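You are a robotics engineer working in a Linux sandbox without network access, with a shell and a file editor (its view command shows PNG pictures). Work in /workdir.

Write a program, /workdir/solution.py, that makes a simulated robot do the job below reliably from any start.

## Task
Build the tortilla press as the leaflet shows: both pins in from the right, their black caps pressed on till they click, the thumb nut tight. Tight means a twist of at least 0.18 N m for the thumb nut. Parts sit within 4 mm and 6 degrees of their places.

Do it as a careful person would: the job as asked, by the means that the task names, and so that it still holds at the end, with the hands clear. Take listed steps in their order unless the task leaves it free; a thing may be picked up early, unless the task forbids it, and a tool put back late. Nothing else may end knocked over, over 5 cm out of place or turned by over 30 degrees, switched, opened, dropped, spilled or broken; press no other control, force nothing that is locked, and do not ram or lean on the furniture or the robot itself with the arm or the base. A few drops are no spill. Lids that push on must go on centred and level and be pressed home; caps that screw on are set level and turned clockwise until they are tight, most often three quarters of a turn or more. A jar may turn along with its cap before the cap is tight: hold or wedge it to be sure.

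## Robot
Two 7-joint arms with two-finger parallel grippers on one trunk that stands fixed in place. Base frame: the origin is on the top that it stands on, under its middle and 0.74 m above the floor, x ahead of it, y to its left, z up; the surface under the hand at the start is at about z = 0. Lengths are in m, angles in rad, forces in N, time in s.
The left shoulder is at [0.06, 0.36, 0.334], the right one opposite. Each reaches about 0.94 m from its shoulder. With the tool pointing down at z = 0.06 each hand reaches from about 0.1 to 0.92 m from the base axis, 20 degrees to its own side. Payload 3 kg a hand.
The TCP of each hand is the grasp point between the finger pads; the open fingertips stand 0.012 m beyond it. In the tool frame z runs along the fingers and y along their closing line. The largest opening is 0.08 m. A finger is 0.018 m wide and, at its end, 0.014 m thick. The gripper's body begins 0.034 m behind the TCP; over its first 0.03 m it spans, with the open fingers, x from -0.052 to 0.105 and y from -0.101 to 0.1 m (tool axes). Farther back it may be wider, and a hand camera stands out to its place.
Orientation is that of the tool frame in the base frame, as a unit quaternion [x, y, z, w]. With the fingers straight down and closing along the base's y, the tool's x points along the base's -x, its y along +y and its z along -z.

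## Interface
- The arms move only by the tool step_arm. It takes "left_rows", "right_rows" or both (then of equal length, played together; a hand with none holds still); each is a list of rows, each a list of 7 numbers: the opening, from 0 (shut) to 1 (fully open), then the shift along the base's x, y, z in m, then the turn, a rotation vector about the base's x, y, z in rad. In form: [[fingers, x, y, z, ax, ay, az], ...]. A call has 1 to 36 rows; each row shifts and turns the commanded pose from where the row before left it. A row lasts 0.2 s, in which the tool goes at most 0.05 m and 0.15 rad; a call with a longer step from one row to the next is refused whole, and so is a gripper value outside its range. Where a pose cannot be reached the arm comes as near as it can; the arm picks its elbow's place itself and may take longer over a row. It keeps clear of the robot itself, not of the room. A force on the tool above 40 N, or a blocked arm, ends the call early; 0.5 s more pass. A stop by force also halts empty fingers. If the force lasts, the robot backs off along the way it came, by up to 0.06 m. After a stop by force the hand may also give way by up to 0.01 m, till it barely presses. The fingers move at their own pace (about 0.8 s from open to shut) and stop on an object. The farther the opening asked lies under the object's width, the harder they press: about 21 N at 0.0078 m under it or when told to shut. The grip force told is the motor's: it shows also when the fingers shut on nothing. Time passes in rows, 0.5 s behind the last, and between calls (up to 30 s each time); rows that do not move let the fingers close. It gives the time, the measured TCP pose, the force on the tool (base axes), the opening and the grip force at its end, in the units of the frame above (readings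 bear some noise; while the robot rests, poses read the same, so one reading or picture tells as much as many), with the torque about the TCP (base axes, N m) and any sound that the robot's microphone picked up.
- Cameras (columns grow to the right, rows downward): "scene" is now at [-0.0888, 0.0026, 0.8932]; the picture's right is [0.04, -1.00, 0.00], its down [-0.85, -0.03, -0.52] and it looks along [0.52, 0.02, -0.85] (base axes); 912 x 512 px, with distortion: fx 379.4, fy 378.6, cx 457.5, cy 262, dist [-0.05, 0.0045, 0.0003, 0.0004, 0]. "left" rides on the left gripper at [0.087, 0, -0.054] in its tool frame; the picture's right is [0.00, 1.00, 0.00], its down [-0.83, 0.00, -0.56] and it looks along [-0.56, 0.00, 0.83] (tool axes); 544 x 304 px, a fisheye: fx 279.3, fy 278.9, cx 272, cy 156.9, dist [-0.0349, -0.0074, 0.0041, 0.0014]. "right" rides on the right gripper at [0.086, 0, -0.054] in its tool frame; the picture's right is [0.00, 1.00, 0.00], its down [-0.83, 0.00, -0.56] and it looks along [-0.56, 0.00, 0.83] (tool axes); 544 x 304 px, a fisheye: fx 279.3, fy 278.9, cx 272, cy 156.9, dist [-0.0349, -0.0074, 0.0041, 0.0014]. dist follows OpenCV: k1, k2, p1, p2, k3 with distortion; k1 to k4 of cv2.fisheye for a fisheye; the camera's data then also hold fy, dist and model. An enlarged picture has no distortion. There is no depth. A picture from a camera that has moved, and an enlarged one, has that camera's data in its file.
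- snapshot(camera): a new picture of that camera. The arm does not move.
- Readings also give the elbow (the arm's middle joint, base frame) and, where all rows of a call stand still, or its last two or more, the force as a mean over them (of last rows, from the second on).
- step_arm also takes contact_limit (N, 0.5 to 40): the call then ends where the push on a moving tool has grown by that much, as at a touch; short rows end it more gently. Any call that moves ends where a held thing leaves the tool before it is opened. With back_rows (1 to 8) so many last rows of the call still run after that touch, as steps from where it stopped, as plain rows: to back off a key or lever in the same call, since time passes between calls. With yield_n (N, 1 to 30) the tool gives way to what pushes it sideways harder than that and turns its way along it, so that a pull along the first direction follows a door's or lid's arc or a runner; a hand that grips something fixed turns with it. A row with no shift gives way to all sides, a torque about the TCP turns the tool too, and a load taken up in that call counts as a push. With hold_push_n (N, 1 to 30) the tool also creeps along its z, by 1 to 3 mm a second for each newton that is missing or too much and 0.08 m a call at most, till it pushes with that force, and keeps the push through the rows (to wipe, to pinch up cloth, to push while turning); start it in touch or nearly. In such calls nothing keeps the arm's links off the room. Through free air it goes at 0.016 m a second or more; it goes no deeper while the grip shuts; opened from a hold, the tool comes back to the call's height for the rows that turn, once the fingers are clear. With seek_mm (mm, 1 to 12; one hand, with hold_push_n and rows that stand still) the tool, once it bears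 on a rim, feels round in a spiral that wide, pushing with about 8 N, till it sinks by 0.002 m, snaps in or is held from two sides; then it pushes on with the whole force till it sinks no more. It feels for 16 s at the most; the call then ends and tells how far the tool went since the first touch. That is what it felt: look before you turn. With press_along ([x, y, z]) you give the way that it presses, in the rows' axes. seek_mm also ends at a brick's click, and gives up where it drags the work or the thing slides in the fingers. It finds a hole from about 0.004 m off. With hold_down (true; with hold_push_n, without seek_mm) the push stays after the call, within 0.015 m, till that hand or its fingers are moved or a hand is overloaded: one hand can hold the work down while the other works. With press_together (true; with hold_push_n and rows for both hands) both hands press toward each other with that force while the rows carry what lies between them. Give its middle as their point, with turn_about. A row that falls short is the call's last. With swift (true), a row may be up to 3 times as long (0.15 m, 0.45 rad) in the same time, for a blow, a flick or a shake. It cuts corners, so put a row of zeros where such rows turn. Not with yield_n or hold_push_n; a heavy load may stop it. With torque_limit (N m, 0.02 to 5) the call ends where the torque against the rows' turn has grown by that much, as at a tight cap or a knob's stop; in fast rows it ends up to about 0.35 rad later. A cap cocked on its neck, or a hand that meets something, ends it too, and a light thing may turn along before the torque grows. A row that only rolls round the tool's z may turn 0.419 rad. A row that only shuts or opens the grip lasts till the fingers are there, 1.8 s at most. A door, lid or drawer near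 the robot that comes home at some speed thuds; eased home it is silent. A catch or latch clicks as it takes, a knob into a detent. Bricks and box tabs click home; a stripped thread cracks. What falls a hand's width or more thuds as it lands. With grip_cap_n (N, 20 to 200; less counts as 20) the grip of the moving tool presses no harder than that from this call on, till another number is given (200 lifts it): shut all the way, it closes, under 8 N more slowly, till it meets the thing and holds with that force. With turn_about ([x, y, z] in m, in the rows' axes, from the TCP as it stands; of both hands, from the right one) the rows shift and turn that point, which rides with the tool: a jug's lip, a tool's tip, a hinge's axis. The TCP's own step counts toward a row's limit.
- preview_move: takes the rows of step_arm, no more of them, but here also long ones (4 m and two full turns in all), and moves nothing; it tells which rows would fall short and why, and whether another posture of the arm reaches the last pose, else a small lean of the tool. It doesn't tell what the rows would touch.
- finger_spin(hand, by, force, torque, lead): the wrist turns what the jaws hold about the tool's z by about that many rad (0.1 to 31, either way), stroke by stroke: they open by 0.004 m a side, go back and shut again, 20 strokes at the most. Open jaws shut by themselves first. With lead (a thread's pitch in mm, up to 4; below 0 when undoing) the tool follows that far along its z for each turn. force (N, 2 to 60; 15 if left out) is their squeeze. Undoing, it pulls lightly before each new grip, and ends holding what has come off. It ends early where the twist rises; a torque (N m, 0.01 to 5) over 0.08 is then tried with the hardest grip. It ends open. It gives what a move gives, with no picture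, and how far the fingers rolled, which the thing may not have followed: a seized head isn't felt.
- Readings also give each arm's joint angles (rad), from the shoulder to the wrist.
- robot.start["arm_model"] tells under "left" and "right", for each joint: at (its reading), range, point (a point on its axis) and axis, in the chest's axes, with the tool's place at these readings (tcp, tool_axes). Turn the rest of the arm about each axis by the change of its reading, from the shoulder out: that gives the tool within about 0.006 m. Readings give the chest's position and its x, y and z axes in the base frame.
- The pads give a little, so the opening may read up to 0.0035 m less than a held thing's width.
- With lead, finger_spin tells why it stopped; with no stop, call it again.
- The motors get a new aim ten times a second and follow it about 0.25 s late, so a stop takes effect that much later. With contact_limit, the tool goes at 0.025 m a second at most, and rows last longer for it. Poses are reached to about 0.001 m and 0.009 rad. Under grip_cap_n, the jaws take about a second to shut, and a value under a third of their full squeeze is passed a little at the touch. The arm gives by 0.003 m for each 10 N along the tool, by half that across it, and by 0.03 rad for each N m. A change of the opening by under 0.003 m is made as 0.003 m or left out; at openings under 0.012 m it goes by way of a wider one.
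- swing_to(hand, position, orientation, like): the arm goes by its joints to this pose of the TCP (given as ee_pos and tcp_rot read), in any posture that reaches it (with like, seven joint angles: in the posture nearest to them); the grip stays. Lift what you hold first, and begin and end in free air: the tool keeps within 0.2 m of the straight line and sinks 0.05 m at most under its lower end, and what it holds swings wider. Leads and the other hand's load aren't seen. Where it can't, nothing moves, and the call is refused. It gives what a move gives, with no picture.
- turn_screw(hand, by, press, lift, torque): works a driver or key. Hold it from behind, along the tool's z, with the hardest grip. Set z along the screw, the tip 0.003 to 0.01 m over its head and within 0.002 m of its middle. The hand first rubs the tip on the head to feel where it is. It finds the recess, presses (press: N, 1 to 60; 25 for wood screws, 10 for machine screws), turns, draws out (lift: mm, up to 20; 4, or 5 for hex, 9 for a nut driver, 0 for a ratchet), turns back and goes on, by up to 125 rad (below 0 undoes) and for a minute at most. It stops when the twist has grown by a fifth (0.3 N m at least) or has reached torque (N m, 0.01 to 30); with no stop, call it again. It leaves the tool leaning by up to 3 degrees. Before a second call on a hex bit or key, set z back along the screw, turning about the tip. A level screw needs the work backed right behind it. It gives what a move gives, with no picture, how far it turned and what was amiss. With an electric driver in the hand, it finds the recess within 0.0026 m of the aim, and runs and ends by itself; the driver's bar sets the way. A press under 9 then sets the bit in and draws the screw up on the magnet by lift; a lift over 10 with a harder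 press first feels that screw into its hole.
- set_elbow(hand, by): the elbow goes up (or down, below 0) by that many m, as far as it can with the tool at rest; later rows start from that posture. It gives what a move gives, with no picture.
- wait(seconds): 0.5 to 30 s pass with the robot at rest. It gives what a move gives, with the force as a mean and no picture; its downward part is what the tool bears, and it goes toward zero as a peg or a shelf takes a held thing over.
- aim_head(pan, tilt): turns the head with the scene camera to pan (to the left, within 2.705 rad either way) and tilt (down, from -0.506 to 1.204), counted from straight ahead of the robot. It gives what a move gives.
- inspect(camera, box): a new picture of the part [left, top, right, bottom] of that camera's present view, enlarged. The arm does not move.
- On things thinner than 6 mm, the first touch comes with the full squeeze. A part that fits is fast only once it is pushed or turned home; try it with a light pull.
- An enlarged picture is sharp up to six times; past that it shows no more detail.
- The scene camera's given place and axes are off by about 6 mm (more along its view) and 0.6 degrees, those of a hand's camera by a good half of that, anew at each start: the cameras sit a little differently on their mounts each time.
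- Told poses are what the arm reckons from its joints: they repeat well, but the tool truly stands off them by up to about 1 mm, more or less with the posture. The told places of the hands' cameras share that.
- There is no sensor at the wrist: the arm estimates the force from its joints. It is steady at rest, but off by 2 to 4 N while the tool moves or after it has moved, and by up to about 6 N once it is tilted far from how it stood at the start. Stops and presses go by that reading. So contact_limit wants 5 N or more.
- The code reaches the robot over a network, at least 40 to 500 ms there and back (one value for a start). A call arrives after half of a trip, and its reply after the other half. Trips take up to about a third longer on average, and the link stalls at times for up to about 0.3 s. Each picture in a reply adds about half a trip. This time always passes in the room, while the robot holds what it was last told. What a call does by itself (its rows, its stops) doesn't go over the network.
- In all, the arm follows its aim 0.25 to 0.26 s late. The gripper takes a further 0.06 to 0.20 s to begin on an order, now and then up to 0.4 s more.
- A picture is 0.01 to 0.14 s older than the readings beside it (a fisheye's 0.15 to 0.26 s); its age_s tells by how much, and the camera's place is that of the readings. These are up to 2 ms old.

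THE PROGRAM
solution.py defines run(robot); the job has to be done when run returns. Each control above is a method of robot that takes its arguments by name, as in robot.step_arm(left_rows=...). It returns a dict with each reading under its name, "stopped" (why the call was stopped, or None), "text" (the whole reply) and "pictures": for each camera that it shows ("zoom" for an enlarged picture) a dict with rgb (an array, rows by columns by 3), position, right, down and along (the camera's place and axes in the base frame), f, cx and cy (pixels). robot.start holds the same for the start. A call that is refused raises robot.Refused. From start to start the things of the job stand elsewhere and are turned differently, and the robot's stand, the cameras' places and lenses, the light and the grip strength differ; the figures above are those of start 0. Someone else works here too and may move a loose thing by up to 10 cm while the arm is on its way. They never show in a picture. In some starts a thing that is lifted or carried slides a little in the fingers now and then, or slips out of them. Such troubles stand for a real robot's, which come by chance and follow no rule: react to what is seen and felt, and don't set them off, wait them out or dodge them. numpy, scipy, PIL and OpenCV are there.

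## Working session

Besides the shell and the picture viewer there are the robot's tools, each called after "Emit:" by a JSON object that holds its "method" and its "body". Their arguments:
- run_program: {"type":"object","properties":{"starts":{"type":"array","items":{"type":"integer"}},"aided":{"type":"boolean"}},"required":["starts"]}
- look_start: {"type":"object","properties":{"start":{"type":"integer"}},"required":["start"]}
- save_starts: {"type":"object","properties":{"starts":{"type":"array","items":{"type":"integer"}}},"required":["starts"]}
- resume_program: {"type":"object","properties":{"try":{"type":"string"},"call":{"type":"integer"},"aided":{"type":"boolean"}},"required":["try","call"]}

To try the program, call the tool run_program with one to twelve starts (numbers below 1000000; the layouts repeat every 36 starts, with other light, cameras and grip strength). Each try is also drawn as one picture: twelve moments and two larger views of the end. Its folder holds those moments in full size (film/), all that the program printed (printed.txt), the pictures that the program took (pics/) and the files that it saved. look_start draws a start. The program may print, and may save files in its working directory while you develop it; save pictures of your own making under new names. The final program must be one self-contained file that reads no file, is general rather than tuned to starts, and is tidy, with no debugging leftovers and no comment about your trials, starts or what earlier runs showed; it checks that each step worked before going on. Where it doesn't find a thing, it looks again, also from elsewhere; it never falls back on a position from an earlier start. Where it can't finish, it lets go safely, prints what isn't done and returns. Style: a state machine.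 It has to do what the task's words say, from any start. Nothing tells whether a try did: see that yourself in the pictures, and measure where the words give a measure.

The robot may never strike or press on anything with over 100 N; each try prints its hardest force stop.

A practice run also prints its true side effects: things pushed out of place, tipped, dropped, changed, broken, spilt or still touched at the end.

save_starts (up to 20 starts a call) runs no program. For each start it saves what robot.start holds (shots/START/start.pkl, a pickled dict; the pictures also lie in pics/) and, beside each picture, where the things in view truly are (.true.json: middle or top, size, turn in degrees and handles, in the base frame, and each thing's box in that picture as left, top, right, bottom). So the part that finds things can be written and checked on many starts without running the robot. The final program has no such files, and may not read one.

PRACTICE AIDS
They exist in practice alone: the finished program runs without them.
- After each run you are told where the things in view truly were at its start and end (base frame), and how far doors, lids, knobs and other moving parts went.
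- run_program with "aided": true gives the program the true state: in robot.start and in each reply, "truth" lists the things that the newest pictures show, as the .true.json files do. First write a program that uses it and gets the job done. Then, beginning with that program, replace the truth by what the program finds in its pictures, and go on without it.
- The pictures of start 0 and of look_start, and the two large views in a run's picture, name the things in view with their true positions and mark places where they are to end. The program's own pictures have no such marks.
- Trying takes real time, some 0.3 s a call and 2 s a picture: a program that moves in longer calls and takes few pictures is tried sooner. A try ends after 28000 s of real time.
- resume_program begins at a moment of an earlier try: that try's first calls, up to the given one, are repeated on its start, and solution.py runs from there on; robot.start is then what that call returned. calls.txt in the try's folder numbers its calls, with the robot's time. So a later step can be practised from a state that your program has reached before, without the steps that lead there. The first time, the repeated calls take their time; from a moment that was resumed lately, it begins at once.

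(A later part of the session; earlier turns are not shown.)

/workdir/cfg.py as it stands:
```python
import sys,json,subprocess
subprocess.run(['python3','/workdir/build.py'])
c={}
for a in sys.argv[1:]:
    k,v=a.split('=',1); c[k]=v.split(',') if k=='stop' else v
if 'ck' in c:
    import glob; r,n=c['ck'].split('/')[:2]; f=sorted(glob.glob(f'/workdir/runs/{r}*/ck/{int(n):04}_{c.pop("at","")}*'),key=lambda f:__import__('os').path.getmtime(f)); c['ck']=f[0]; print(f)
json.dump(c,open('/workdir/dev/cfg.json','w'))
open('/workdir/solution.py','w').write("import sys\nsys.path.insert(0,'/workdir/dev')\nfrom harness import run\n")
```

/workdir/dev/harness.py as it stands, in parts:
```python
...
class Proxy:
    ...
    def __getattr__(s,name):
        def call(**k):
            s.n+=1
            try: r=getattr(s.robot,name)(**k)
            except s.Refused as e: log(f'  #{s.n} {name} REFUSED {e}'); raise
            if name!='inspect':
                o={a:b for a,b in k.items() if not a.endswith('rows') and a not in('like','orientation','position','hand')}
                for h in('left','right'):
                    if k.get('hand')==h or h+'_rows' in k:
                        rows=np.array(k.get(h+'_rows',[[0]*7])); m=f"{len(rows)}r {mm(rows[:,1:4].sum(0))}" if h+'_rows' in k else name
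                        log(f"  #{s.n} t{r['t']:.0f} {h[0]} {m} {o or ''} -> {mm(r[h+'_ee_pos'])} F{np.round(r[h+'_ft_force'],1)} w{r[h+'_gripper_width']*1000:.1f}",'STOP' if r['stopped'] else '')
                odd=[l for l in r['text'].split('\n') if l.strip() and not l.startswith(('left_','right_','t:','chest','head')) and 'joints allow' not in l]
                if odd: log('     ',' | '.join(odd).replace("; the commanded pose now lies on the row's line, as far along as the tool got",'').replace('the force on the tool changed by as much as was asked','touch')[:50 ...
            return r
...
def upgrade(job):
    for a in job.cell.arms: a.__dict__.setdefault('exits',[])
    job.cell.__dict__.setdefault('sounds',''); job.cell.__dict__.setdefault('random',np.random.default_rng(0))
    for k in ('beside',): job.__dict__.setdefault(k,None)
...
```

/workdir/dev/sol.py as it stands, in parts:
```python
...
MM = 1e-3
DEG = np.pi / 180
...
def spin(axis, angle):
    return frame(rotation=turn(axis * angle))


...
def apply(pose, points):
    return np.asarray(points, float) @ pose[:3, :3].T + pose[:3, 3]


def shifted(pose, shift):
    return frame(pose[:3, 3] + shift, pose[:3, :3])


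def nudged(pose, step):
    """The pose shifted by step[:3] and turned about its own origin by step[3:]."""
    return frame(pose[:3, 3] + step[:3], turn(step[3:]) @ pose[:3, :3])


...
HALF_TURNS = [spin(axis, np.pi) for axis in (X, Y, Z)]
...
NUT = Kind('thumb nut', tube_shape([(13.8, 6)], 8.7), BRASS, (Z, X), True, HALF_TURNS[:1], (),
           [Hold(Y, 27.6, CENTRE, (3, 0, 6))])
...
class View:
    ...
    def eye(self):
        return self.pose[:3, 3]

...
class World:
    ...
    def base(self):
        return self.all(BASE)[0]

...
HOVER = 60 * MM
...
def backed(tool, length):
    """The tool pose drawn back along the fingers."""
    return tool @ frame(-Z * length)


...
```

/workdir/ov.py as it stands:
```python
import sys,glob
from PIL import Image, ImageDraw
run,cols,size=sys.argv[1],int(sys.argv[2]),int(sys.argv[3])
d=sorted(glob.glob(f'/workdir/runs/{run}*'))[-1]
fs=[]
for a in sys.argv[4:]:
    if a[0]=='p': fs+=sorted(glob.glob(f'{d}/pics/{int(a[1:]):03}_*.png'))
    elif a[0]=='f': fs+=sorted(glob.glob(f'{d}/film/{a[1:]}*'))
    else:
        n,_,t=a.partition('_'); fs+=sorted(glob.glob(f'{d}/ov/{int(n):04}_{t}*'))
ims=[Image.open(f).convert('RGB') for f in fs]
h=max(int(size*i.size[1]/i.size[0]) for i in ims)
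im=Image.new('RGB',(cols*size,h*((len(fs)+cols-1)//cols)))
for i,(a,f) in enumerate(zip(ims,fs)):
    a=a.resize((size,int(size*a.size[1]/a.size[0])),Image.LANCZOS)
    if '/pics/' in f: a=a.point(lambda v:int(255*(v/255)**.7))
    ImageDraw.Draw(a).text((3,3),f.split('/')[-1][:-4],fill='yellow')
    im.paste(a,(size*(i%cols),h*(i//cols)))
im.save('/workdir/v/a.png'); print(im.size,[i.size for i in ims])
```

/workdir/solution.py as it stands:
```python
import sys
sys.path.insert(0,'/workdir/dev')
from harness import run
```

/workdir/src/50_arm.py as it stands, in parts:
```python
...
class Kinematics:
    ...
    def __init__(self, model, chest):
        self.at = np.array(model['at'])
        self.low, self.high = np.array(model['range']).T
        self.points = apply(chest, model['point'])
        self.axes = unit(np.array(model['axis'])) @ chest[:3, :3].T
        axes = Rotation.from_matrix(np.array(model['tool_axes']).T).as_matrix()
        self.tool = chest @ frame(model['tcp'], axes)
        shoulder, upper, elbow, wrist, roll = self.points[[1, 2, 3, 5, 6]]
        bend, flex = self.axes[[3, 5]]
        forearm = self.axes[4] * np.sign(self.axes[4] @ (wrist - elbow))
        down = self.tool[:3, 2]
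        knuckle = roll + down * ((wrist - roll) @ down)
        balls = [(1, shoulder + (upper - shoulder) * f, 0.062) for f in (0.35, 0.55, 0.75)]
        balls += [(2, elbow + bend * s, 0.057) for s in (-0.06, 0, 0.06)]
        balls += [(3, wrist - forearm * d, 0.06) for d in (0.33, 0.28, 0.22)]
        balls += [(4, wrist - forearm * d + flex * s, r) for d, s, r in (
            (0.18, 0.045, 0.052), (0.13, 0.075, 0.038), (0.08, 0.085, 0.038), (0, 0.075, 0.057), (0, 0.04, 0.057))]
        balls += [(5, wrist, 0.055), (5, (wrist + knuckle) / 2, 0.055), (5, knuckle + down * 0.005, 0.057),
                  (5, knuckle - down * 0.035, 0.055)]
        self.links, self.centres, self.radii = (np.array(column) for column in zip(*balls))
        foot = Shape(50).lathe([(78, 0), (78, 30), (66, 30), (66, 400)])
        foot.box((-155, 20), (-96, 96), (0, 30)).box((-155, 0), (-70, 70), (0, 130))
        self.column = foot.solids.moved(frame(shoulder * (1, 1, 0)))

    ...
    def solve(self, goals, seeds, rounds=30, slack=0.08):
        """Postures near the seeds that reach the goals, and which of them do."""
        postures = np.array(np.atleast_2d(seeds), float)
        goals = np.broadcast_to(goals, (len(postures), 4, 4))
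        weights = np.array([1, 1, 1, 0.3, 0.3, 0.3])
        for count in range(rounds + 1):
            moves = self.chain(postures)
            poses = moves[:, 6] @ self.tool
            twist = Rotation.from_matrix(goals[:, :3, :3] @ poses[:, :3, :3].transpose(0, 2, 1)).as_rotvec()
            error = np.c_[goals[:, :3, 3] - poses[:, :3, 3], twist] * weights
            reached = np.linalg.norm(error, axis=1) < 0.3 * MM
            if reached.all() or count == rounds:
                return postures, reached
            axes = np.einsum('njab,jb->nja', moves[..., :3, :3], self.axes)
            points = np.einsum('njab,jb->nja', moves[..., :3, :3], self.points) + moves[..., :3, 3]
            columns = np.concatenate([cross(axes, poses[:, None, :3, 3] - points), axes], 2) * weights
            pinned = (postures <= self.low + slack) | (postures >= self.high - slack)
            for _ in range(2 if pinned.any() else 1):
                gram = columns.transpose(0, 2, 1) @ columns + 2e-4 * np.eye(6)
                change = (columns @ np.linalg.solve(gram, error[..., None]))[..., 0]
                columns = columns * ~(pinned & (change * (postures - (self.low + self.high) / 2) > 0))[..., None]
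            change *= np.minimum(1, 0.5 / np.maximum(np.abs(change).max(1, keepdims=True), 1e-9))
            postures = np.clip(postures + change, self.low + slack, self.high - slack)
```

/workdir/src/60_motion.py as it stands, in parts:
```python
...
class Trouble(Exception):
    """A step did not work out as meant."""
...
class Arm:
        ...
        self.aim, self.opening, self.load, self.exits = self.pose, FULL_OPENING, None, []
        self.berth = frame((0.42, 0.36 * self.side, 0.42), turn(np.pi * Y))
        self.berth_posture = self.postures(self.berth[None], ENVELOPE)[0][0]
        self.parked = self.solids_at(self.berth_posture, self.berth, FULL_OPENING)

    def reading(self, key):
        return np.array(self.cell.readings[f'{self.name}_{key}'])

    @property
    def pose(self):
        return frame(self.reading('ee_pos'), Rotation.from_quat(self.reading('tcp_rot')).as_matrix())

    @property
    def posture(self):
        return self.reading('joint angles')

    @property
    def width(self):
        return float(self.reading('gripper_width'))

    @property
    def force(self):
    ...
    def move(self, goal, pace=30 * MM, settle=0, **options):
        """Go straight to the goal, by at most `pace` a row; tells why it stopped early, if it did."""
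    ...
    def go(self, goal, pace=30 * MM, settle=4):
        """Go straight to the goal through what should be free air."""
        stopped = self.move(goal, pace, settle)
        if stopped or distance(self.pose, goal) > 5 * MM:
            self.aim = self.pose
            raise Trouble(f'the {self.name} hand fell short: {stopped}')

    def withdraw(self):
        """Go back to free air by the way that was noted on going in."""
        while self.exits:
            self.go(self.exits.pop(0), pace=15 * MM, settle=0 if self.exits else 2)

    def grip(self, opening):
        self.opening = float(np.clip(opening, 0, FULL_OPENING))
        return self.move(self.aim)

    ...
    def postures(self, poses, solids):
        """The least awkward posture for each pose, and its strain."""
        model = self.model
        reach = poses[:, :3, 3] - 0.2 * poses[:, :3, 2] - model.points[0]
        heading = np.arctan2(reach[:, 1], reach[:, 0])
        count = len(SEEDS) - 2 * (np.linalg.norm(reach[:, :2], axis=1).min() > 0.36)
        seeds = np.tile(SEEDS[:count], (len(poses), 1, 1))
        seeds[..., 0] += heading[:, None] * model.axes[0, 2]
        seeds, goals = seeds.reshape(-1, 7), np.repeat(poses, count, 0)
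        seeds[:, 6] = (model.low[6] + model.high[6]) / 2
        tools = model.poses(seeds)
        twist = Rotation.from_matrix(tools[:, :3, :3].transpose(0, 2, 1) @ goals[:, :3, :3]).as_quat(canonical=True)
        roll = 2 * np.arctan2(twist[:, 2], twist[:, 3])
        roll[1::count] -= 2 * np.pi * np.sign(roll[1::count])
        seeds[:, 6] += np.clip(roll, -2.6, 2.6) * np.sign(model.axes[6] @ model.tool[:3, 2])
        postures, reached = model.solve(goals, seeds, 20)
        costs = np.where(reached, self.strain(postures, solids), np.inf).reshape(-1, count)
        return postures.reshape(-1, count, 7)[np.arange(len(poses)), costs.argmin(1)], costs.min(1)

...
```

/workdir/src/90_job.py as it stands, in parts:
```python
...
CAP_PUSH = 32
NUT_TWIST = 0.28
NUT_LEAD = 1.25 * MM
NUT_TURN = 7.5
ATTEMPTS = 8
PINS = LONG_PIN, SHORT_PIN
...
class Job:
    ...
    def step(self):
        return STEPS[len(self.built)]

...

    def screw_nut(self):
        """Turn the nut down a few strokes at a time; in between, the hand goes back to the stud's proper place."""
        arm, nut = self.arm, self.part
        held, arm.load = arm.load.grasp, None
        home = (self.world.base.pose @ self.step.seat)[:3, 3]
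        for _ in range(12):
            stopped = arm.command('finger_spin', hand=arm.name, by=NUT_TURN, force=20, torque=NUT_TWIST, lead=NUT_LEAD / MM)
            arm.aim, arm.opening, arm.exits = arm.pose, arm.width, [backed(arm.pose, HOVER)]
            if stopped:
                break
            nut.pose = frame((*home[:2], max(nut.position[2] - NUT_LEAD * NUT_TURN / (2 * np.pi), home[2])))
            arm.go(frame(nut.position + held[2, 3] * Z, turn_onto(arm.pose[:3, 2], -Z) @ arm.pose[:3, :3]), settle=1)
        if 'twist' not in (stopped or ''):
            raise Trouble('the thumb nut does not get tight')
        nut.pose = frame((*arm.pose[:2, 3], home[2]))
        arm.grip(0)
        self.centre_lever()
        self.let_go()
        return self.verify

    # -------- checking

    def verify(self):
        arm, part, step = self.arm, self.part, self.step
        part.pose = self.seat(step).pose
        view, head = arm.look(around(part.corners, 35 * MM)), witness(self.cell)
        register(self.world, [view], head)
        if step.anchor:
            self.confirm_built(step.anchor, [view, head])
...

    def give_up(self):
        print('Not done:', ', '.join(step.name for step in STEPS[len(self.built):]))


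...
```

Emit:
{"method": "resume_program", "body": {"try": "023_start2", "call": 560}}

```text
start 2: the program ran to its end; ended at 1252 s after 152 calls; force stops 0; side effects: none; picture: runs/028_start2/film.png
truly, at the start (base frame, m): short post middle [0.64, -0.148, 0.029], turned -14.0 degrees; tall post middle [0.585, -0.211, 0.058], turned 92.0 degrees; short post middle [0.645, -0.318, 0.029], turned 10.0 degrees; tall post middle [0.583, -0.151, 0.058], turned 92.0 degrees; press plate middle [0.432, -0.268, 0.027], turned -174.0 degrees; dowel middle [0.333, 0.186, 0.024], turned 67.0 degrees; dowel middle [0.297, 0.357, 0.018], turned -55.0 degrees; pressure block middle [0.435, 0.254, 0.013], turned 90.0 degrees; press lever middle [0.5, 0.29, 0.038], turned -180.0 degrees; red grip middle [0.344, 0.266, 0.021], turned -25.0 degrees; long pin middle [0.62, 0.288, 0.022], turned 78.0 degrees; short pin middle [0.565, 0.256, 0.022], turned 87.0 degrees; thumb nut middle [0.314, 0.432, 0.009], turned -75.0 degrees; pin cap middle [0.645, -0.279, 0.015], turned 92.0 degrees; pin cap middle [0.608, -0.09, 0.009], turned 10.0 degrees; pin board middle [0.49, 0.284, 0.012], turned 90.0 degrees
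truly, at the end (base frame, m): short post middle [0.582, -0.044, 0.037], turned -90.0 degrees; tall post middle [0.382, 0.047, 0.064], turned 90.0 degrees; short post middle [0.582, 0.091, 0.037], turned 90.0 degrees; tall post middle [0.382, 0.0, 0.064], turned 90.0 degrees; press plate middle [0.505, 0.024, 0.053], turned 90.0 degrees; dowel middle [0.488, -0.014, 0.076], turned 22.0 degrees; dowel middle [0.489, 0.062, 0.076], turned -93.0 degrees; pressure block middle [0.489, 0.024, 0.081], turned 90.0 degrees; press lever middle [0.484, 0.021, 0.12], turned 90.0 degrees; red grip middle [0.586, 0.021, 0.125], turned -78.0 degrees; long pin middle [0.582, 0.022, 0.042], turned 83.0 degrees; short pin middle [0.381, 0.023, 0.099], turned 38.0 degrees; thumb nut middle [0.586, 0.021, 0.146], turned 21.0 degrees; pin cap middle [0.582, -0.068, 0.042], turned -180.0 degrees; pin cap middle [0.381, -0.021, 0.099], turned 180.0 degrees; press base middle [0.48, 0.024, 0.016], turned 90.0 degrees
```

```bash
cd /workdir && grep "TW\|Trace\|Error" runs/028*/log.txt | tail -n +19; tail -12 runs/028*/log.txt
```

```text
TW total 34.88 T -0.12 -0.12 -0.11 -0.07 twist -0.040 dF [0.  0.1 0. ] False
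TW total 36.63 T -0.12 -0.13 -0.07 -0.07 twist 0.000 dF [0.1 0.  0.1] False
TW total 38.37 T -0.09 -0.11 -0.02 0.0 twist -0.020 dF [-0.1  0.2  0.1] False
TW total 38.73 T -0.04 -0.05 0.08 0.12 twist -0.040 dF [-0.4  0.5  0.4] False
TW total 39.07 T -0.13 -0.12 0.1 -0.02 twist 0.120 dF [-0.3 -0.5  0. ] False
TW total 39.41 T -0.06 -0.03 0.1 -0.01 twist 0.110 dF [ 0.5 -0.7  0. ] False
TW total 39.76 T -0.03 -0.06 0.19 0.0 twist 0.190 dF [ 0.  -0.9  0.2] False
TW total 40.10 T 0.02 0.05 0.06 -0.15 twist 0.210 dF [-0.2 -0.5  0.3] False
TW total 40.44 T -0.13 -0.1 0.27 0.05 twist 0.220 dF [ 0.1 -0.7  0.1] False
TW total 40.78 T -0.03 0.04 0.14 -0.09 twist 0.230 dF [ 0.  -1.  -0.1] False
TW total 41.48 T -0.11 -0.12 0.09 0.08 twist 0.010 dF [-0.1  0.   0.3] False
TW total 41.41 T 0.09 0.09 -0.06 0.03 twist -0.090 dF [-0.4  0.6  0.1] False
TW total 41.27 T -0.03 -0.05 -0.07 -0.11 twist 0.040 dF [ 0.1 -0.6  0.3] False
TW total 41.06 T -0.03 -0.03 -0.07 -0.03 twist -0.040 dF [ 0.9  0.4 -0.3] False
TW total 40.79 T 0.01 0.01 -0.27 -0.06 twist -0.210 dF [0.3 0.9 0. ] False
TW total 40.45 T 0.04 0.02 -0.4 -0.11 twist -0.290 dF [0.6 1.5 0.1] False
  #703 t1241 r 3r [0. 0. 0.]  -> [589.7  23.8 154.6] F[ 1.1 -0.2  0.2] w37.5 
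  #704 t1242 r 1r [0. 0. 0.]  -> [589.9  23.8 154.5] F[ 1.5 -0.2  0.1] w27.2 
  #705 t1244 r 5r [0. 0. 0.]  -> [590.1  24.2 154.2] F[ 1.7  1.6 -0.3] w26.5 
  #706 t1245 r 1r [0. 0. 0.]  -> [590.1  24.2 154.1] F[ 1.4  0.7 -0.3] w37.5 
TW total 40.79 T 0.01 0.01 -0.27 -0.06 twist -0.210 dF [0.3 0.9 0. ] False
  #707 t1246 r 3r [0.  0.  0.1]  -> [590.2  24.2 154.1] F[ 0.9 -0.2 -0.3] w37.5 
  #708 t1248 r 1r [0. 0. 0.]  -> [590.3  24.2 154. ] F[ 1.  -0.3 -0.3] w27.2 
  #709 t1249 r 5r [0. 0. 0.]  -> [590.   23.5 154. ] F[1.3 1.9 0.2] w26.5 
  #710 t1250 r 1r [0. 0. 0.]  -> [590.1  23.5 154.1] F[0.7 0.4 0.1] w37.5 
TW total 40.45 T 0.04 0.02 -0.4 -0.11 twist -0.290 dF [0.6 1.5 0.1] False
  #711 t1251 r 1r [0. 0. 0.]  -> [590.1  23.6 154.1] F[0.8 0.4 0.2] w49.5 
  #712 t1252 r 2r [ 0.  0. 50.]  -> [589.6  23.5 204.8] F[ 2.1 -0.1 -0.3] w49.5 
```

```bash
cd /workdir && tail -52 runs/028*/log.txt | head -42 | cut -c1-150; ls runs/028*/pics | tail -4; python3 ov.py 028 2 640 p$(ls runs/028*/pics | tail -4 | head -1 | cut -c1-3) p$(ls runs/028*/pics | tail -1 | cut -c1-3)
```

```text
  #669 t1202 r 5r [0. 0. 0.]  -> [590.   23.3 154.2] F[ 1.3 -0.7  0.9] w27.2 
  #670 t1203 r 1r [0. 0. 0.]  -> [590.   23.4 154.1] F[1.3 0.2 0.7] w38.2 
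TW total 39.76 T -0.03 -0.06 0.19 0.0 twist 0.190 dF [ 0.  -0.9  0.2] False
  #671 t1204 r 3r [0. 0. 0.]  -> [589.9  23.4 154.4] F[1.5 1.7 0.3] w38.2 
  #672 t1205 r 1r [0. 0. 0.]  -> [590.   23.3 154.4] F[1.5 1.6 0.4] w26.7 
  #673 t1207 r 5r [0. 0. 0.]  -> [589.9  23.6 154.1] F[1.6 0.3 0. ] w27.2 
  #674 t1208 r 1r [0. 0. 0.]  -> [590.1  23.8 155.2] F[ 1.8  0.8 -0.3] w38.2 
TW total 40.10 T 0.02 0.05 0.06 -0.15 twist 0.210 dF [-0.2 -0.5  0.3] False
  #675 t1209 r 3r [ 0.   0.  -0.1]  -> [590.3  23.3 155. ] F[ 0.4  0.2 -0.1] w38.2 
  #676 t1210 r 1r [0. 0. 0.]  -> [590.   23.2 154.7] F[ 0.6  0.1 -0.1] w26.7 
  #677 t1212 r 5r [0. 0. 0.]  -> [590.2  23.5 154.2] F[ 1.  -0.8  0.2] w27.2 
  #678 t1213 r 1r [0. 0. 0.]  -> [590.2  23.6 154.2] F[ 0.9 -0.1  0.1] w38.2 
TW total 40.44 T -0.13 -0.1 0.27 0.05 twist 0.220 dF [ 0.1 -0.7  0.1] False
  #679 t1214 r 3r [ 0.   0.  -0.1]  -> [590.   24.  155.2] F[ 1.3 -0.2  0.2] w38.2 
  #680 t1215 r 1r [0. 0. 0.]  -> [590.1  24.  154.1] F[1.2 0.  0.2] w26.7 
  #681 t1217 r 5r [0. 0. 0.]  -> [590.2  23.6 154.3] F[ 1.6 -0.3  0.3] w27.2 
  #682 t1218 r 1r [0. 0. 0.]  -> [590.2  23.6 154.3] F[1.6 0.7 0.4] w38.2 
TW total 40.78 T -0.03 0.04 0.14 -0.09 twist 0.230 dF [ 0.  -1.  -0.1] False
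  #683 t1219 r 2r [0. 0. 0.]  -> [590.   23.8 155.1] F[1.9 0.4 0.8] w38.2 
  #685 t1220 r 3r [ 0.   0.  -0.1]  -> [589.7  23.6 154.1] F[1.8 0.3 0.9] w38.2 
  #686 t1222 r 1r [0. 0. 0.]  -> [590.1  23.7 154.6] F[1.9 0.1 1.1] w27.2 
  #687 t1224 r 8r [0. 0. 0.]  -> [589.7  24.1 154.1] F[ 2.2 -0.6  0.3] w26.7 
  #688 t1225 r 1r [0. 0. 0.]  -> [589.7  24.  154. ] F[ 2.3 -0.6  0. ] w37.7 
TW total 41.48 T -0.11 -0.12 0.09 0.08 twist 0.010 dF [-0.1  0.   0.3] False
  #689 t1226 r 3r [0. 0. 0.]  -> [589.8  23.7 154.1] F[ 1.8 -0.8  0.1] w37.7 
  #691 t1227 r 1r [0. 0. 0.]  -> [590.1  23.5 154.1] F[ 1.5 -0.5  0.2] w37.7 
  #692 t1228 r 1r [0. 0. 0.]  -> [590.1  23.5 154.1] F[ 1.6 -0.4  0.7] w27.0 
  #693 t1230 r 3r [0. 0. 0.]  -> [589.6  24.1 153.8] F[ 1.1 -0.1  0.3] w26.7 
  #694 t1231 r 1r [0. 0. 0.]  -> [589.8  24.1 155. ] F[ 1.5 -0.7  0.2] w37.7 
TW total 41.41 T 0.09 0.09 -0.06 0.03 twist -0.090 dF [-0.4  0.6  0.1] False
  #695 t1232 r 1r [0. 0. 0.]  -> [590.2  23.6 154.9] F[ 1.  -0.3  0.4] w37.7 
  #696 t1233 r 1r [0. 0. 0.]  -> [590.1  23.7 154.8] F[ 1.  -0.3  0.4] w27.0 
  #697 t1234 r 4r [0. 0. 0.]  -> [590.   23.6 154.5] F[ 1.4 -0.4  1.6] w26.5 
  #698 t1235 r 1r [0. 0. 0.]  -> [590.   23.7 154.5] F[1.3 0.2 1.3] w37.5 
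TW total 41.27 T -0.03 -0.05 -0.07 -0.11 twist 0.040 dF [ 0.1 -0.6  0.3] False
  #699 t1236 r 2r [0.  0.  0.1]  -> [590.2  23.2 154.5] F[0.4 0.  0.9] w37.5 
  #700 t1238 r 1r [0. 0. 0.]  -> [590.3  23.1 154.4] F[0.5 0.  0.9] w27.2 
  #701 t1239 r 4r [0. 0. 0.]  -> [590.2  23.9 154.1] F[2.1 0.6 0.3] w26.5 
  #702 t1240 r 1r [0. 0. 0.]  -> [590.1  23.9 154. ] F[1.2 0.2 0.6] w37.5 
TW total 41.06 T -0.03 -0.03 -0.07 -0.03 twist -0.040 dF [ 0.9  0.4 -0.3] False
  #703 t1241 r 3r [0. 0. 0.]  -> [589.7  23.8 154.6] F[ 1.1 -0.2  0.2] w37.5 
  #704 t1242 r 1r [0. 0. 0.]  -> [589.9  23.8 154.5] F[ 1.5 -0.2  0.1] w27.2 
751_zoom.json
751_zoom.png
757_zoom.json
757_zoom.png
(1280, 640) [(544, 544), (544, 544)]
```

View /workdir/v/a.png

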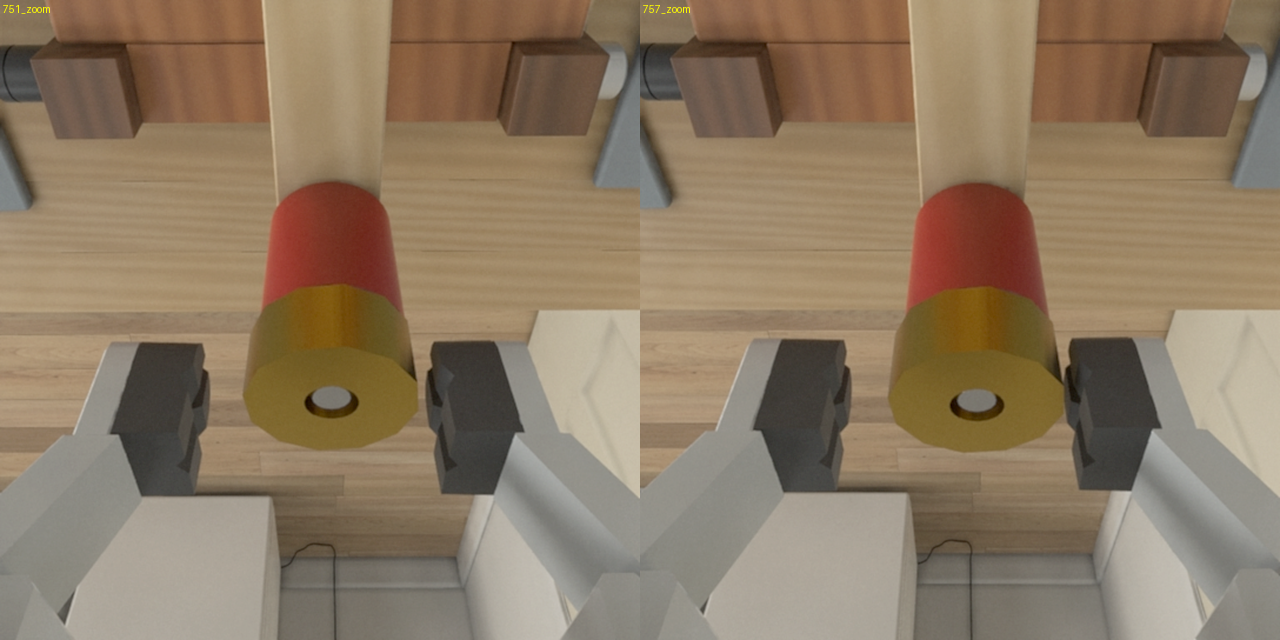

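```bash
cd /workdir
python3 - <<'EOF'
p='src/90_job.py'; s=open(p).read()
old=s[s.index("    def screw_nut(self):"):s.index("    # -------- checking")]
new='''    def over_stud(self):
        """The upright tool pose for the nut in its seat, closing across the lever, with the most room to roll."""
        arm, seat = self.arm, self.world.base.pose @ self.step.seat
        tools = np.array([shifted(seat @ twin @ spin(Y, np.pi), NUT_HOLD * Z) for twin in (np.eye(4), HALF_TURNS[2])])
        postures, reached = arm.model.solve(tools, [arm.posture] * 2)
        return tools[np.where(reached, np.abs(postures[:, 6] - arm.model.middle[6]), np.inf).argmin()]

    def stroke(self, tool, start, end):
        """Take hold of the nut, roll it clockwise and let go; gives the twist that the fingers bore at the end."""
        arm = self.arm
        arm.go(tool @ spin(Z, start), settle=0)
        arm.grip(0)
        if arm.width < NUT.holds[0].width - 3 * MM or arm.move(tool @ spin(Z, end), settle=2):
            raise Trouble('the thumb nut has left the fingers')
        twist = arm.twist
        arm.grip(NUT_OPENING)
        return twist - arm.twist

    def screw_nut(self):
        """Start the nut on its thread, and run it most of the way down in long strokes."""
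        arm, nut = self.arm, self.part
        room = arm.model.high[6] - arm.posture[6] - 0.25
        arm.move(nudged(arm.aim, np.r_[0, 0, -0.5 * MM, -Z * min(room, 2 * SWEEP)]))
        arm.load, arm.exits = None, [backed(arm.aim, HOVER)]
        arm.grip(NUT_OPENING)
        tool = self.over_stud()
        nut.pose = self.world.base.pose @ self.step.seat
        for height in np.arange(NUT_TRAVEL, NUT_LEAD, -NUT_LEAD * SWEEP / np.pi):
            self.stroke(backed(tool, height), -SWEEP, SWEEP)
        return self.tighten_nut

    def tighten_nut(self):
        """Go on in short strokes, by turns to either side, till the nut has borne the twist more than once."""
        tool, twists = self.over_stud(), np.zeros(0)
        while (twists > NUT_TWIST + 0.02).sum() < 3 and (twists > NUT_TWIST / 2).sum() < 14 and len(twists) < 60:
            end = (SWEEP if len(twists) % 2 else -0.2 * SWEEP) - 7 * DEG * (len(twists) // 2 % 4)
            twists = np.r_[twists, self.stroke(tool, end - (20 if twists.max(initial=0) > NUT_TWIST / 2 else 35) * DEG, end)]
        print('twists', twists.round(2))
        if twists.max() < NUT_TWIST:
            raise Trouble('the thumb nut does not get tight')
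        return self.centre_nut

    def centre_nut(self):
        """The lever and its posts have play: set them right by closing on the nut, lengthwise and crosswise."""
        arm, tool = self.arm, self.over_stud()
        for angle in np.sign(arm.model.middle[6] - arm.model.solve(tool, arm.posture)[0][0, 6]) * np.pi / 2, 0:
            arm.go(tool @ spin(Z, angle))
            arm.grip(0)
            arm.grip(NUT_OPENING)
        arm.withdraw()
        return self.verify

'''
s=s.replace(old,new)
s=s.replace("NUT_TWIST = 0.28\nNUT_LEAD = 1.25 * MM\nNUT_TURN = 7.5\n","NUT_TWIST = 0.18\nNUT_LEAD = 1.25 * MM\nNUT_TRAVEL = 7.5 * MM\nNUT_HOLD = 7.3 * MM\nNUT_OPENING = 42 * MM\nSWEEP = 50 * DEG\n")
open(p,'w').write(s)
p='src/60_motion.py'; s=open(p).read()
s=s.replace('''    @property
    def other(self):''','''    @property
    def twist(self):
        return self.reading('wrist_torque')[2]

    @property
    def other(self):''').replace("seeds[:, 6] = (model.low[6] + model.high[6]) / 2","seeds[:, 6] = model.middle[6]")
open(p,'w').write(s)
p='src/50_arm.py'; s=open(p).read()
s=s.replace("        self.points = apply(chest","        self.middle = (self.low + self.high) / 2\n        self.points = apply(chest").replace("(postures - (self.low + self.high) / 2)","(postures - self.middle)")
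open(p,'w').write(s)
p='src/90_job.py'; s=open(p).read()
s=s.replace('''    def give_up(self):
''','''    def give_up(self):
''')
open(p,'w').write(s)
p='dev/harness.py'; s=open(p).read()
s=s.replace("""w{r[h+'_gripper_width']*1000:.1f}",""","""w{r[h+'_gripper_width']*1000:.1f}"+(f" G{r[h+'_grasp_force']:.0f}" if r[h+'_grasp_force']>3 else ''),""")
s=s.replace("    for a in job.cell.arms: a.__dict__.setdefault('exits',[])\n","    for a in job.cell.arms: a.__dict__.setdefault('exits',[]); a.model.middle=(a.model.low+a.model.high)/2\n")
open(p,'w').write(s)
EOF
python3 cfg.py maxt=2 keep=1
```

```text
(no output)
```

Emit:
{"method": "run_program", "body": {"starts": [0,4,7,8,13,14]}}

```text
start 0: the program ran to its end; ended at 620 s after 349 calls; force stops 0; side effects: press dowel1 is still touched; picture: runs/029_start0/film.png
truly, at the start (base frame, m): short post middle [0.763, -0.335, 0.013], turned -110.0 degrees; tall post middle [0.62, -0.196, 0.058], turned 90.0 degrees; short post middle [0.671, -0.046, 0.013], turned -9.0 degrees; tall post middle [0.62, -0.136, 0.058], turned 90.0 degrees; press plate middle [0.498, -0.276, 0.027], turned 176.0 degrees; dowel middle [0.356, 0.252, 0.005], turned 95.0 degrees; dowel middle [0.356, 0.36, 0.005], turned 85.0 degrees; pressure block middle [0.474, 0.205, 0.013], turned 73.0 degrees; press lever middle [0.55, 0.29, 0.038], turned -180.0 degrees; red grip middle [0.246, 0.263, 0.015], turned 10.0 degrees; long pin middle [0.67, 0.288, 0.022], turned 83.0 degrees; short pin middle [0.615, 0.256, 0.022], turned 88.0 degrees; thumb nut middle [0.38, 0.41, 0.012], turned 167.0 degrees; pin cap middle [0.684, -0.251, 0.015], turned -175.0 degrees; pin cap middle [0.715, -0.197, 0.012],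 turned -3.0 degrees; press base middle [0.53, 0.024, 0.016], turned 90.0 degrees
truly, at the end (base frame, m): short post middle [0.631, -0.044, 0.037], turned 90.0 degrees; tall post middle [0.43, 0.048, 0.064], turned 90.0 degrees; short post middle [0.631, 0.092, 0.037], turned 90.0 degrees; tall post middle [0.43, 0.0, 0.064], turned 90.0 degrees; press plate middle [0.553, 0.023, 0.053], turned 90.0 degrees; dowel middle [0.356, 0.252, 0.005], turned 95.0 degrees; dowel middle [0.357, 0.359, 0.049], turned 83.0 degrees; pressure block middle [0.474, 0.205, 0.013], turned 73.0 degrees; press lever middle [0.55, 0.29, 0.038], turned -180.0 degrees; red grip middle [0.246, 0.263, 0.015], turned 10.0 degrees; long pin middle [0.63, 0.023, 0.042], turned 1.0 degrees; short pin middle [0.615, 0.256, 0.022], turned 94.0 degrees; thumb nut middle [0.38, 0.41, 0.012], turned 167.0 degrees; pin cap middle [0.631, -0.067, 0.042], turned 0.0 degrees; pin cap middle [0.715, -0.197, 0.012], turned -3.0 degrees; pin board middle [0.54, 0.284, 0.012], turned 90.0 degrees
Trouble: the cap of the long pin is not where it was
Trouble: swing_to was refused: it found no way there; nothing moved
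Trouble: swing_to was refused: it found no way there; nothing moved

start 4: the program ran to its end; ended at 146 s after 109 calls; force stops 0; side effects: press short0 is still touched; picture: runs/029_start4/film.png
truly, at the start (base frame, m): short post middle [0.649, -0.151, 0.029], turned 116.0 degrees; tall post middle [0.577, -0.222, 0.058], turned 89.0 degrees; short post middle [0.631, -0.292, 0.029], turned -52.0 degrees; tall post middle [0.579, -0.162, 0.058], turned 89.0 degrees; press plate middle [0.424, -0.34, 0.027], turned -143.0 degrees; dowel middle [0.339, 0.279, 0.024], turned -128.0 degrees; dowel middle [0.328, 0.221, 0.024], turned 34.0 degrees; pressure block middle [0.429, 0.197, 0.013], turned -58.0 degrees; press lever middle [0.5, 0.29, 0.038], turned -180.0 degrees; red grip middle [0.44, 0.278, 0.021], turned -3.0 degrees; long pin middle [0.62, 0.288, 0.022], turned 75.0 degrees; short pin middle [0.565, 0.256, 0.022], turned 86.0 degrees; thumb nut middle [0.369, 0.431, 0.01], turned 7.0 degrees; pin cap middle [0.652, -0.337, 0.015], turned -67.0 degrees; pin cap middle [0.65, -0.212, 0.015], turned -47.0 degrees; press base middle [0.48, 0.024, 0.016], turned 90.0 degrees
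truly, at the end (base frame, m): short post middle [0.649, -0.15, 0.052], turned 116.0 degrees; tall post middle [0.382, 0.047, 0.064], turned 90.0 degrees; short post middle [0.631, -0.292, 0.029], turned -52.0 degrees; tall post middle [0.382, 0.001, 0.064], turned 91.0 degrees; press plate middle [0.424, -0.34, 0.027], turned -143.0 degrees; dowel middle [0.339, 0.279, 0.024], turned -128.0 degrees; dowel middle [0.328, 0.221, 0.024], turned 34.0 degrees; pressure block middle [0.429, 0.197, 0.013], turned -58.0 degrees; press lever middle [0.5, 0.29, 0.038], turned -180.0 degrees; red grip middle [0.44, 0.278, 0.021], turned -3.0 degrees; long pin middle [0.62, 0.288, 0.022], turned 75.0 degrees; short pin middle [0.565, 0.256, 0.022], turned 86.0 degrees; thumb nut middle [0.369, 0.431, 0.01], turned 7.0 degrees; pin cap middle [0.652, -0.337, 0.015], turned -67.0 degrees; pin cap middle [0.65, -0.212, 0.015], turned -47.0 degrees; post board middle [0.496, -0.25, 0.013], turned 89.0 degrees
Trouble: the left short post is not seen in the fingers
Trouble: the left short post is not seen in the fingers
Trouble: the left short post is not seen in the fingers

start 7: the program ran to its end; ended at 526 s after 289 calls; force stops 0; side effects: none; picture: runs/029_start7/film.png
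truly, at the start (base frame, m): short post middle [0.615, -0.291, 0.029], turned -166.0 degrees; tall post middle [0.565, -0.188, 0.058], turned 95.0 degrees; short post middle [0.625, -0.16, 0.029], turned 90.0 degrees; tall post middle [0.56, -0.128, 0.058], turned 95.0 degrees; press plate middle [0.357, -0.288, 0.027], turned 97.0 degrees; dowel middle [0.201, 0.277, 0.018], turned 152.0 degrees; dowel middle [0.442, 0.183, 0.024], turned 144.0 degrees; pressure block middle [0.437, 0.289, 0.013], turned 94.0 degrees; press lever middle [0.5, 0.29, 0.038], turned 180.0 degrees; red grip middle [0.342, 0.316, 0.021], turned 125.0 degrees; long pin middle [0.62, 0.288, 0.022], turned 70.0 degrees; short pin middle [0.565, 0.256, 0.022], turned 85.0 degrees; thumb nut middle [0.277, 0.377, 0.006], turned -77.0 degrees; pin cap middle [0.612, -0.367, 0.009], turned 2.0 degrees; pin cap middle [0.644, -0.217, 0.015], turned -87.0 degrees; pin board middle [0.49, 0.284, 0.012], turned 90.0 degrees
truly, at the end (base frame, m): short post middle [0.58, -0.043, 0.037], turned -89.0 degrees; tall post middle [0.379, 0.045, 0.064], turned 91.0 degrees; short post middle [0.579, 0.093, 0.037], turned 91.0 degrees; tall post middle [0.379, -0.002, 0.064], turned 91.0 degrees; press plate middle [0.501, 0.025, 0.053], turned 90.0 degrees; dowel middle [0.187, 0.269, 0.005], turned 119.0 degrees; dowel middle [0.485, 0.063, 0.076], turned 144.0 degrees; pressure block middle [0.437, 0.289, 0.013], turned 94.0 degrees; press lever middle [0.5, 0.29, 0.038], turned -180.0 degrees; red grip middle [0.342, 0.316, 0.021], turned 125.0 degrees; long pin middle [0.579, 0.024, 0.042], turned 91.0 degrees; short pin middle [0.565, 0.256, 0.022], turned 92.0 degrees; thumb nut middle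 [0.277, 0.377, 0.006], turned -77.0 degrees; pin cap middle [0.58, -0.066, 0.042], turned 1.0 degrees; pin cap middle [0.644, -0.217, 0.015], turned -87.0 degrees; pin board middle [0.49, 0.284, 0.012], turned 90.0 degrees
Trouble: the fingers did not get hold of the right dowel
Trouble: the left hand fell short: None
Trouble: no way to take the right dowel

start 8: the program ran to its end; ended at 658 s after 373 calls; force stops 0; side effects: none; picture: runs/029_start8/film.png
truly, at the start (base frame, m): short post middle [0.72, -0.362, 0.012], turned 165.0 degrees; tall post middle [0.57, -0.196, 0.058], turned 90.0 degrees; short post middle [0.483, -0.14, 0.029], turned -160.0 degrees; tall post middle [0.57, -0.136, 0.058], turned 90.0 degrees; press plate middle [0.388, -0.316, 0.027], turned -42.0 degrees; dowel middle [0.398, 0.269, 0.024], turned 89.0 degrees; pressure block middle [0.435, 0.254, 0.013], turned 90.0 degrees; press lever middle [0.5, 0.29, 0.038], turned -180.0 degrees; red grip middle [0.408, 0.153, 0.021], turned 159.0 degrees; long pin middle [0.62, 0.288, 0.022], turned 67.0 degrees; short pin middle [0.565, 0.256, 0.022], turned 84.0 degrees; thumb nut middle [0.276, 0.442, 0.006], turned -45.0 degrees; pin cap middle [0.609, -0.303, 0.015], turned -142.0 degrees; pin cap middle [0.675, -0.195, 0.009], turned -99.0 degrees; post board middle [0.49, -0.226, 0.013], turned 90.0 degrees; pin board middle [0.49, 0.284, 0.012], turned 90.0 degrees
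truly, at the end (base frame, m): short post middle [0.582, -0.044, 0.037], turned -90.0 degrees; tall post middle [0.382, 0.047, 0.064], turned 90.0 degrees; short post middle [0.582, 0.092, 0.037], turned -90.0 degrees; tall post middle [0.382, 0.0, 0.064], turned 90.0 degrees; press plate middle [0.505, 0.023, 0.053], turned 90.0 degrees; dowel middle [0.489, 0.061, 0.076], turned 72.0 degrees; dowel middle [0.264, 0.271, 0.018], turned 121.0 degrees; pressure block middle [0.435, 0.254, 0.013], turned 90.0 degrees; press lever middle [0.5, 0.29, 0.038], turned -180.0 degrees; red grip middle [0.408, 0.153, 0.021], turned 159.0 degrees; long pin middle [0.583, 0.024, 0.042], turned 87.0 degrees; short pin middle [0.565, 0.256, 0.022], turned 90.0 degrees; thumb nut middle [0.276, 0.442, 0.006], turned -45.0 degrees; pin cap middle [0.609, -0.303, 0.015], turned -142.0 degrees; pin cap middle [0.583, -0.066, 0.042], turned -180.0 degrees; pin board middle [0.49, 0.284, 0.012], turned 90.0 degrees
Trouble: no way to take the right dowel
Trouble: the right dowel is not where it was
Trouble: no way to take the right dowel

start 13: the program ran to its end; ended at 327 s after 187 calls; force stops 0; side effects: none; picture: runs/029_start13/film.png
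truly, at the start (base frame, m): short post middle [0.455, -0.345, 0.029], turned 15.0 degrees; tall post middle [0.564, -0.199, 0.058], turned 90.0 degrees; short post middle [0.612, -0.251, 0.029], turned -29.0 degrees; tall post middle [0.564, -0.139, 0.058], turned 90.0 degrees; press plate middle [0.418, -0.192, 0.027], turned -176.0 degrees; dowel middle [0.299, 0.307, 0.005], turned 89.0 degrees; dowel middle [0.361, 0.295, 0.024], turned -70.0 degrees; pressure block middle [0.433, 0.278, 0.013], turned -106.0 degrees; press lever middle [0.494, 0.282, 0.038], turned -177.0 degrees; red grip middle [0.431, 0.183, 0.021], turned -26.0 degrees; long pin middle [0.614, 0.286, 0.022], turned 71.0 degrees; short pin middle [0.561, 0.252, 0.022], turned 87.0 degrees; thumb nut middle [0.391, 0.451, 0.006], turned 19.0 degrees; pin cap middle [0.647, -0.381, 0.009], turned -174.0 degrees; pin cap middle [0.621, -0.177, 0.015], turned -75.0 degrees; pin board middle [0.485, 0.276, 0.012], turned 93.0 degrees
truly, at the end (base frame, m): short post middle [0.582, -0.044, 0.037], turned 90.0 degrees; tall post middle [0.382, 0.047, 0.064], turned 90.0 degrees; short post middle [0.582, 0.092, 0.037], turned 90.0 degrees; tall post middle [0.382, 0.0, 0.064], turned 90.0 degrees; press plate middle [0.503, 0.023, 0.053], turned 90.0 degrees; dowel middle [0.299, 0.307, 0.005], turned 89.0 degrees; dowel middle [0.361, 0.295, 0.024], turned -70.0 degrees; pressure block middle [0.433, 0.278, 0.013], turned -106.0 degrees; press lever middle [0.494, 0.282, 0.038], turned -177.0 degrees; red grip middle [0.431, 0.183, 0.021], turned -26.0 degrees; long pin middle [0.614, 0.286, 0.022], turned 71.0 degrees; short pin middle [0.561, 0.252, 0.022], turned 87.0 degrees;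 thumb nut middle [0.391, 0.451, 0.006], turned 19.0 degrees; pin cap middle [0.647, -0.381, 0.009], turned -174.0 degrees; pin cap middle [0.621, -0.177, 0.015], turned -75.0 degrees; pin board middle [0.485, 0.276, 0.012], turned 93.0 degrees
Trouble: no way to take the long pin
Trouble: no way to take the long pin
Trouble: no way to take the long pin

start 14: the program ran to its end; ended at 244 s after 149 calls; force stops 0; side effects: none; picture: runs/029_start14/film.png
truly, at the start (base frame, m): short post middle [0.537, -0.347, 0.029], turned 96.0 degrees; tall post middle [0.579, -0.193, 0.058], turned 96.0 degrees; short post middle [0.456, -0.107, 0.029], turned -111.0 degrees; tall post middle [0.573, -0.134, 0.058], turned 96.0 degrees; press plate middle [0.441, -0.237, 0.027], turned 96.0 degrees; dowel middle [0.333, 0.191, 0.024], turned 8.0 degrees; dowel middle [0.414, 0.174, 0.024], turned -143.0 degrees; pressure block middle [0.435, 0.254, 0.013], turned 90.0 degrees; press lever middle [0.5, 0.29, 0.038], turned -180.0 degrees; red grip middle [0.231, 0.3, 0.015], turned 73.0 degrees; long pin middle [0.62, 0.288, 0.022], turned 80.0 degrees; short pin middle [0.565, 0.256, 0.022], turned 87.0 degrees; thumb nut middle [0.372, 0.404, 0.012], turned 50.0 degrees; pin cap middle [0.611, -0.349, 0.015], turned -78.0 degrees; pin cap middle [0.659, -0.217, 0.015], turned -156.0 degrees; post board middle [0.502, -0.231, 0.013], turned 96.0 degrees
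truly, at the end (base frame, m): short post middle [0.582, 0.092, 0.037], turned -90.0 degrees; tall post middle [0.382, 0.047, 0.064], turned 90.0 degrees; short post middle [0.484, -0.09, 0.015], turned -46.0 degrees; tall post middle [0.382, 0.0, 0.064], turned 90.0 degrees; press plate middle [0.441, -0.237, 0.027], turned 96.0 degrees; dowel middle [0.333, 0.191, 0.024], turned 8.0 degrees; dowel middle [0.414, 0.174, 0.024], turned -143.0 degrees; pressure block middle [0.435, 0.254, 0.013], turned 90.0 degrees; press lever middle [0.5, 0.29, 0.038], turned -180.0 degrees; red grip middle [0.231, 0.3, 0.015], turned 73.0 degrees; long pin middle [0.62, 0.288, 0.022], turned 80.0 degrees; short pin middle [0.565, 0.256, 0.022], turned 87.0 degrees; thumb nut middle [0.372, 0.404, 0.012], turned 50.0 degrees; pin cap middle [0.611, -0.349, 0.015], turned -78.0 degrees; pin cap middle [0.659, -0.217, 0.015], turned -156.0 degrees; pin board middle [0.49, 0.284, 0.012], turned 90.0 degrees
Trouble: the right hand fell short: stopped in row 5 (right hand): the held thing left the tool; the commanded pose is now the measured one
Trouble: no way to take the right short post
Trouble: no way to take the right short post
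```

```bash
cd /workdir; cat > lg.sh <<'EOF'
#!/bin/sh
# lg.sh run_start [from-pattern] [n] [width]
d=$(ls -d /workdir/runs/$1 /workdir/runs/$1_* /workdir/runs/${1%_*}_start${1#*_} 2>/dev/null | tail -1); sed -n "/${2:-.}/,\$p" $d/log.txt | grep -v "^  #.*swing_to\|^  #.* wait" | sed 's/ real [0-9]* cpu [0-9]*//; s/  */ /g; s/\[ /[/g; s/stopped in row//' | cut -c1-${4:-165} | head -${3:-90}
EOF
./lg.sh 029_4 "left short post" 32; echo; ./lg.sh 029_14 "right short post" 40; for s in 0 4 7 8 13 14; do grep -m1 -o " G[0-9]*" runs/029_start$s/log.txt; tail -1 runs/029_start$s/log.txt; done
```

```text
== #97 choose [left short post]
 plan short post [648.1 -151. 38. ] 1s right 0.2 g 0.0 (0, 1, 0, 0) pick 0.1/0 place 0.1/0 
 plan short post [630.7 -292.9 38. ] 0s right 0.3 g 0.0 (0, 1, 0, 0) pick 0.2/0 place 0.1/0 
== #97 approach [left short post]
 #98 t129 r 1r [0. 0. 0.] -> [381. 0.5 160.3] F[-1.4 1.6 -0.5] w41.6 
 resight short post True 0.95 d [0.5 0.9 -0. ] [0. 0. 0.2] at [648.6 -150.1 37.9] [0. -0. 1.]
 #102 t135 r 6r [0.5 0.9 -30. ] -> [648.8 -149.9 71.3] F[-1. -0.3 2. ] w41.6 
 resight short post True 0.94 d [-0. 0.1 0.1] [0. 0. 0.] at [648.6 -150.1 38. ] [0. -0. 1.]
== #103 grasp [left short post]
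 #104 t138 r 4r [0. 0. -30.] {'contact_limit': 8} -> [648.1 -149.7 41.7] F[-1.7 -1. 2.5] w41.6 
 #105 t140 r 1r [0. 0. 0.] -> [648.1 -149.7 41.7] F[-1.6 -1.1 2.7] w25.6 G31 
 #106 t142 r 5r [0. 0. 44.] -> [648. -149.9 85.9] F[-0.9 0.2 -0.7] w25.0 G31 
== #106 carry [left short post]
 load False 0.94 d [0. 0. 0.] [0. 0. 0.]
PRINT Trouble: the left short post is not seen in the fingers
== #107 recover [left short post]
== #107 carry [left short post]
 load False 0.94 d [0. 0. 0.] [0. 0. 0.]
PRINT Trouble: the left short post is not seen in the fingers
== #108 recover [left short post]
== #108 carry [left short post]
 load False 0.94 d [0. 0. 0.] [0. 0. 0.]
PRINT Trouble: the left short post is not seen in the fingers
== #109 end

== #140 choose [right short post]
 plan short post [490.4 -81.7 12.5] 4s None
PRINT Trouble: no way to take the right short post
== #140 recover [right short post]
== #140 search [right short post]
 find 2s short post 0.72 [491 -82 15] 
== #149 choose [right short post]
 plan short post [491.4 -82.2 15.2] 1s None
PRINT Trouble: no way to take the right short post
== #149 end
 G22
== #349 end real 874 cpu 252
 G31
== #109 end real 344 cpu 91
 G29
== #289 end real 753 cpu 148
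 G30
== #373 end real 838 cpu 175
 G34
== #187 end real 517 cpu 102
 G27
== #149 end real 432 cpu 98
```

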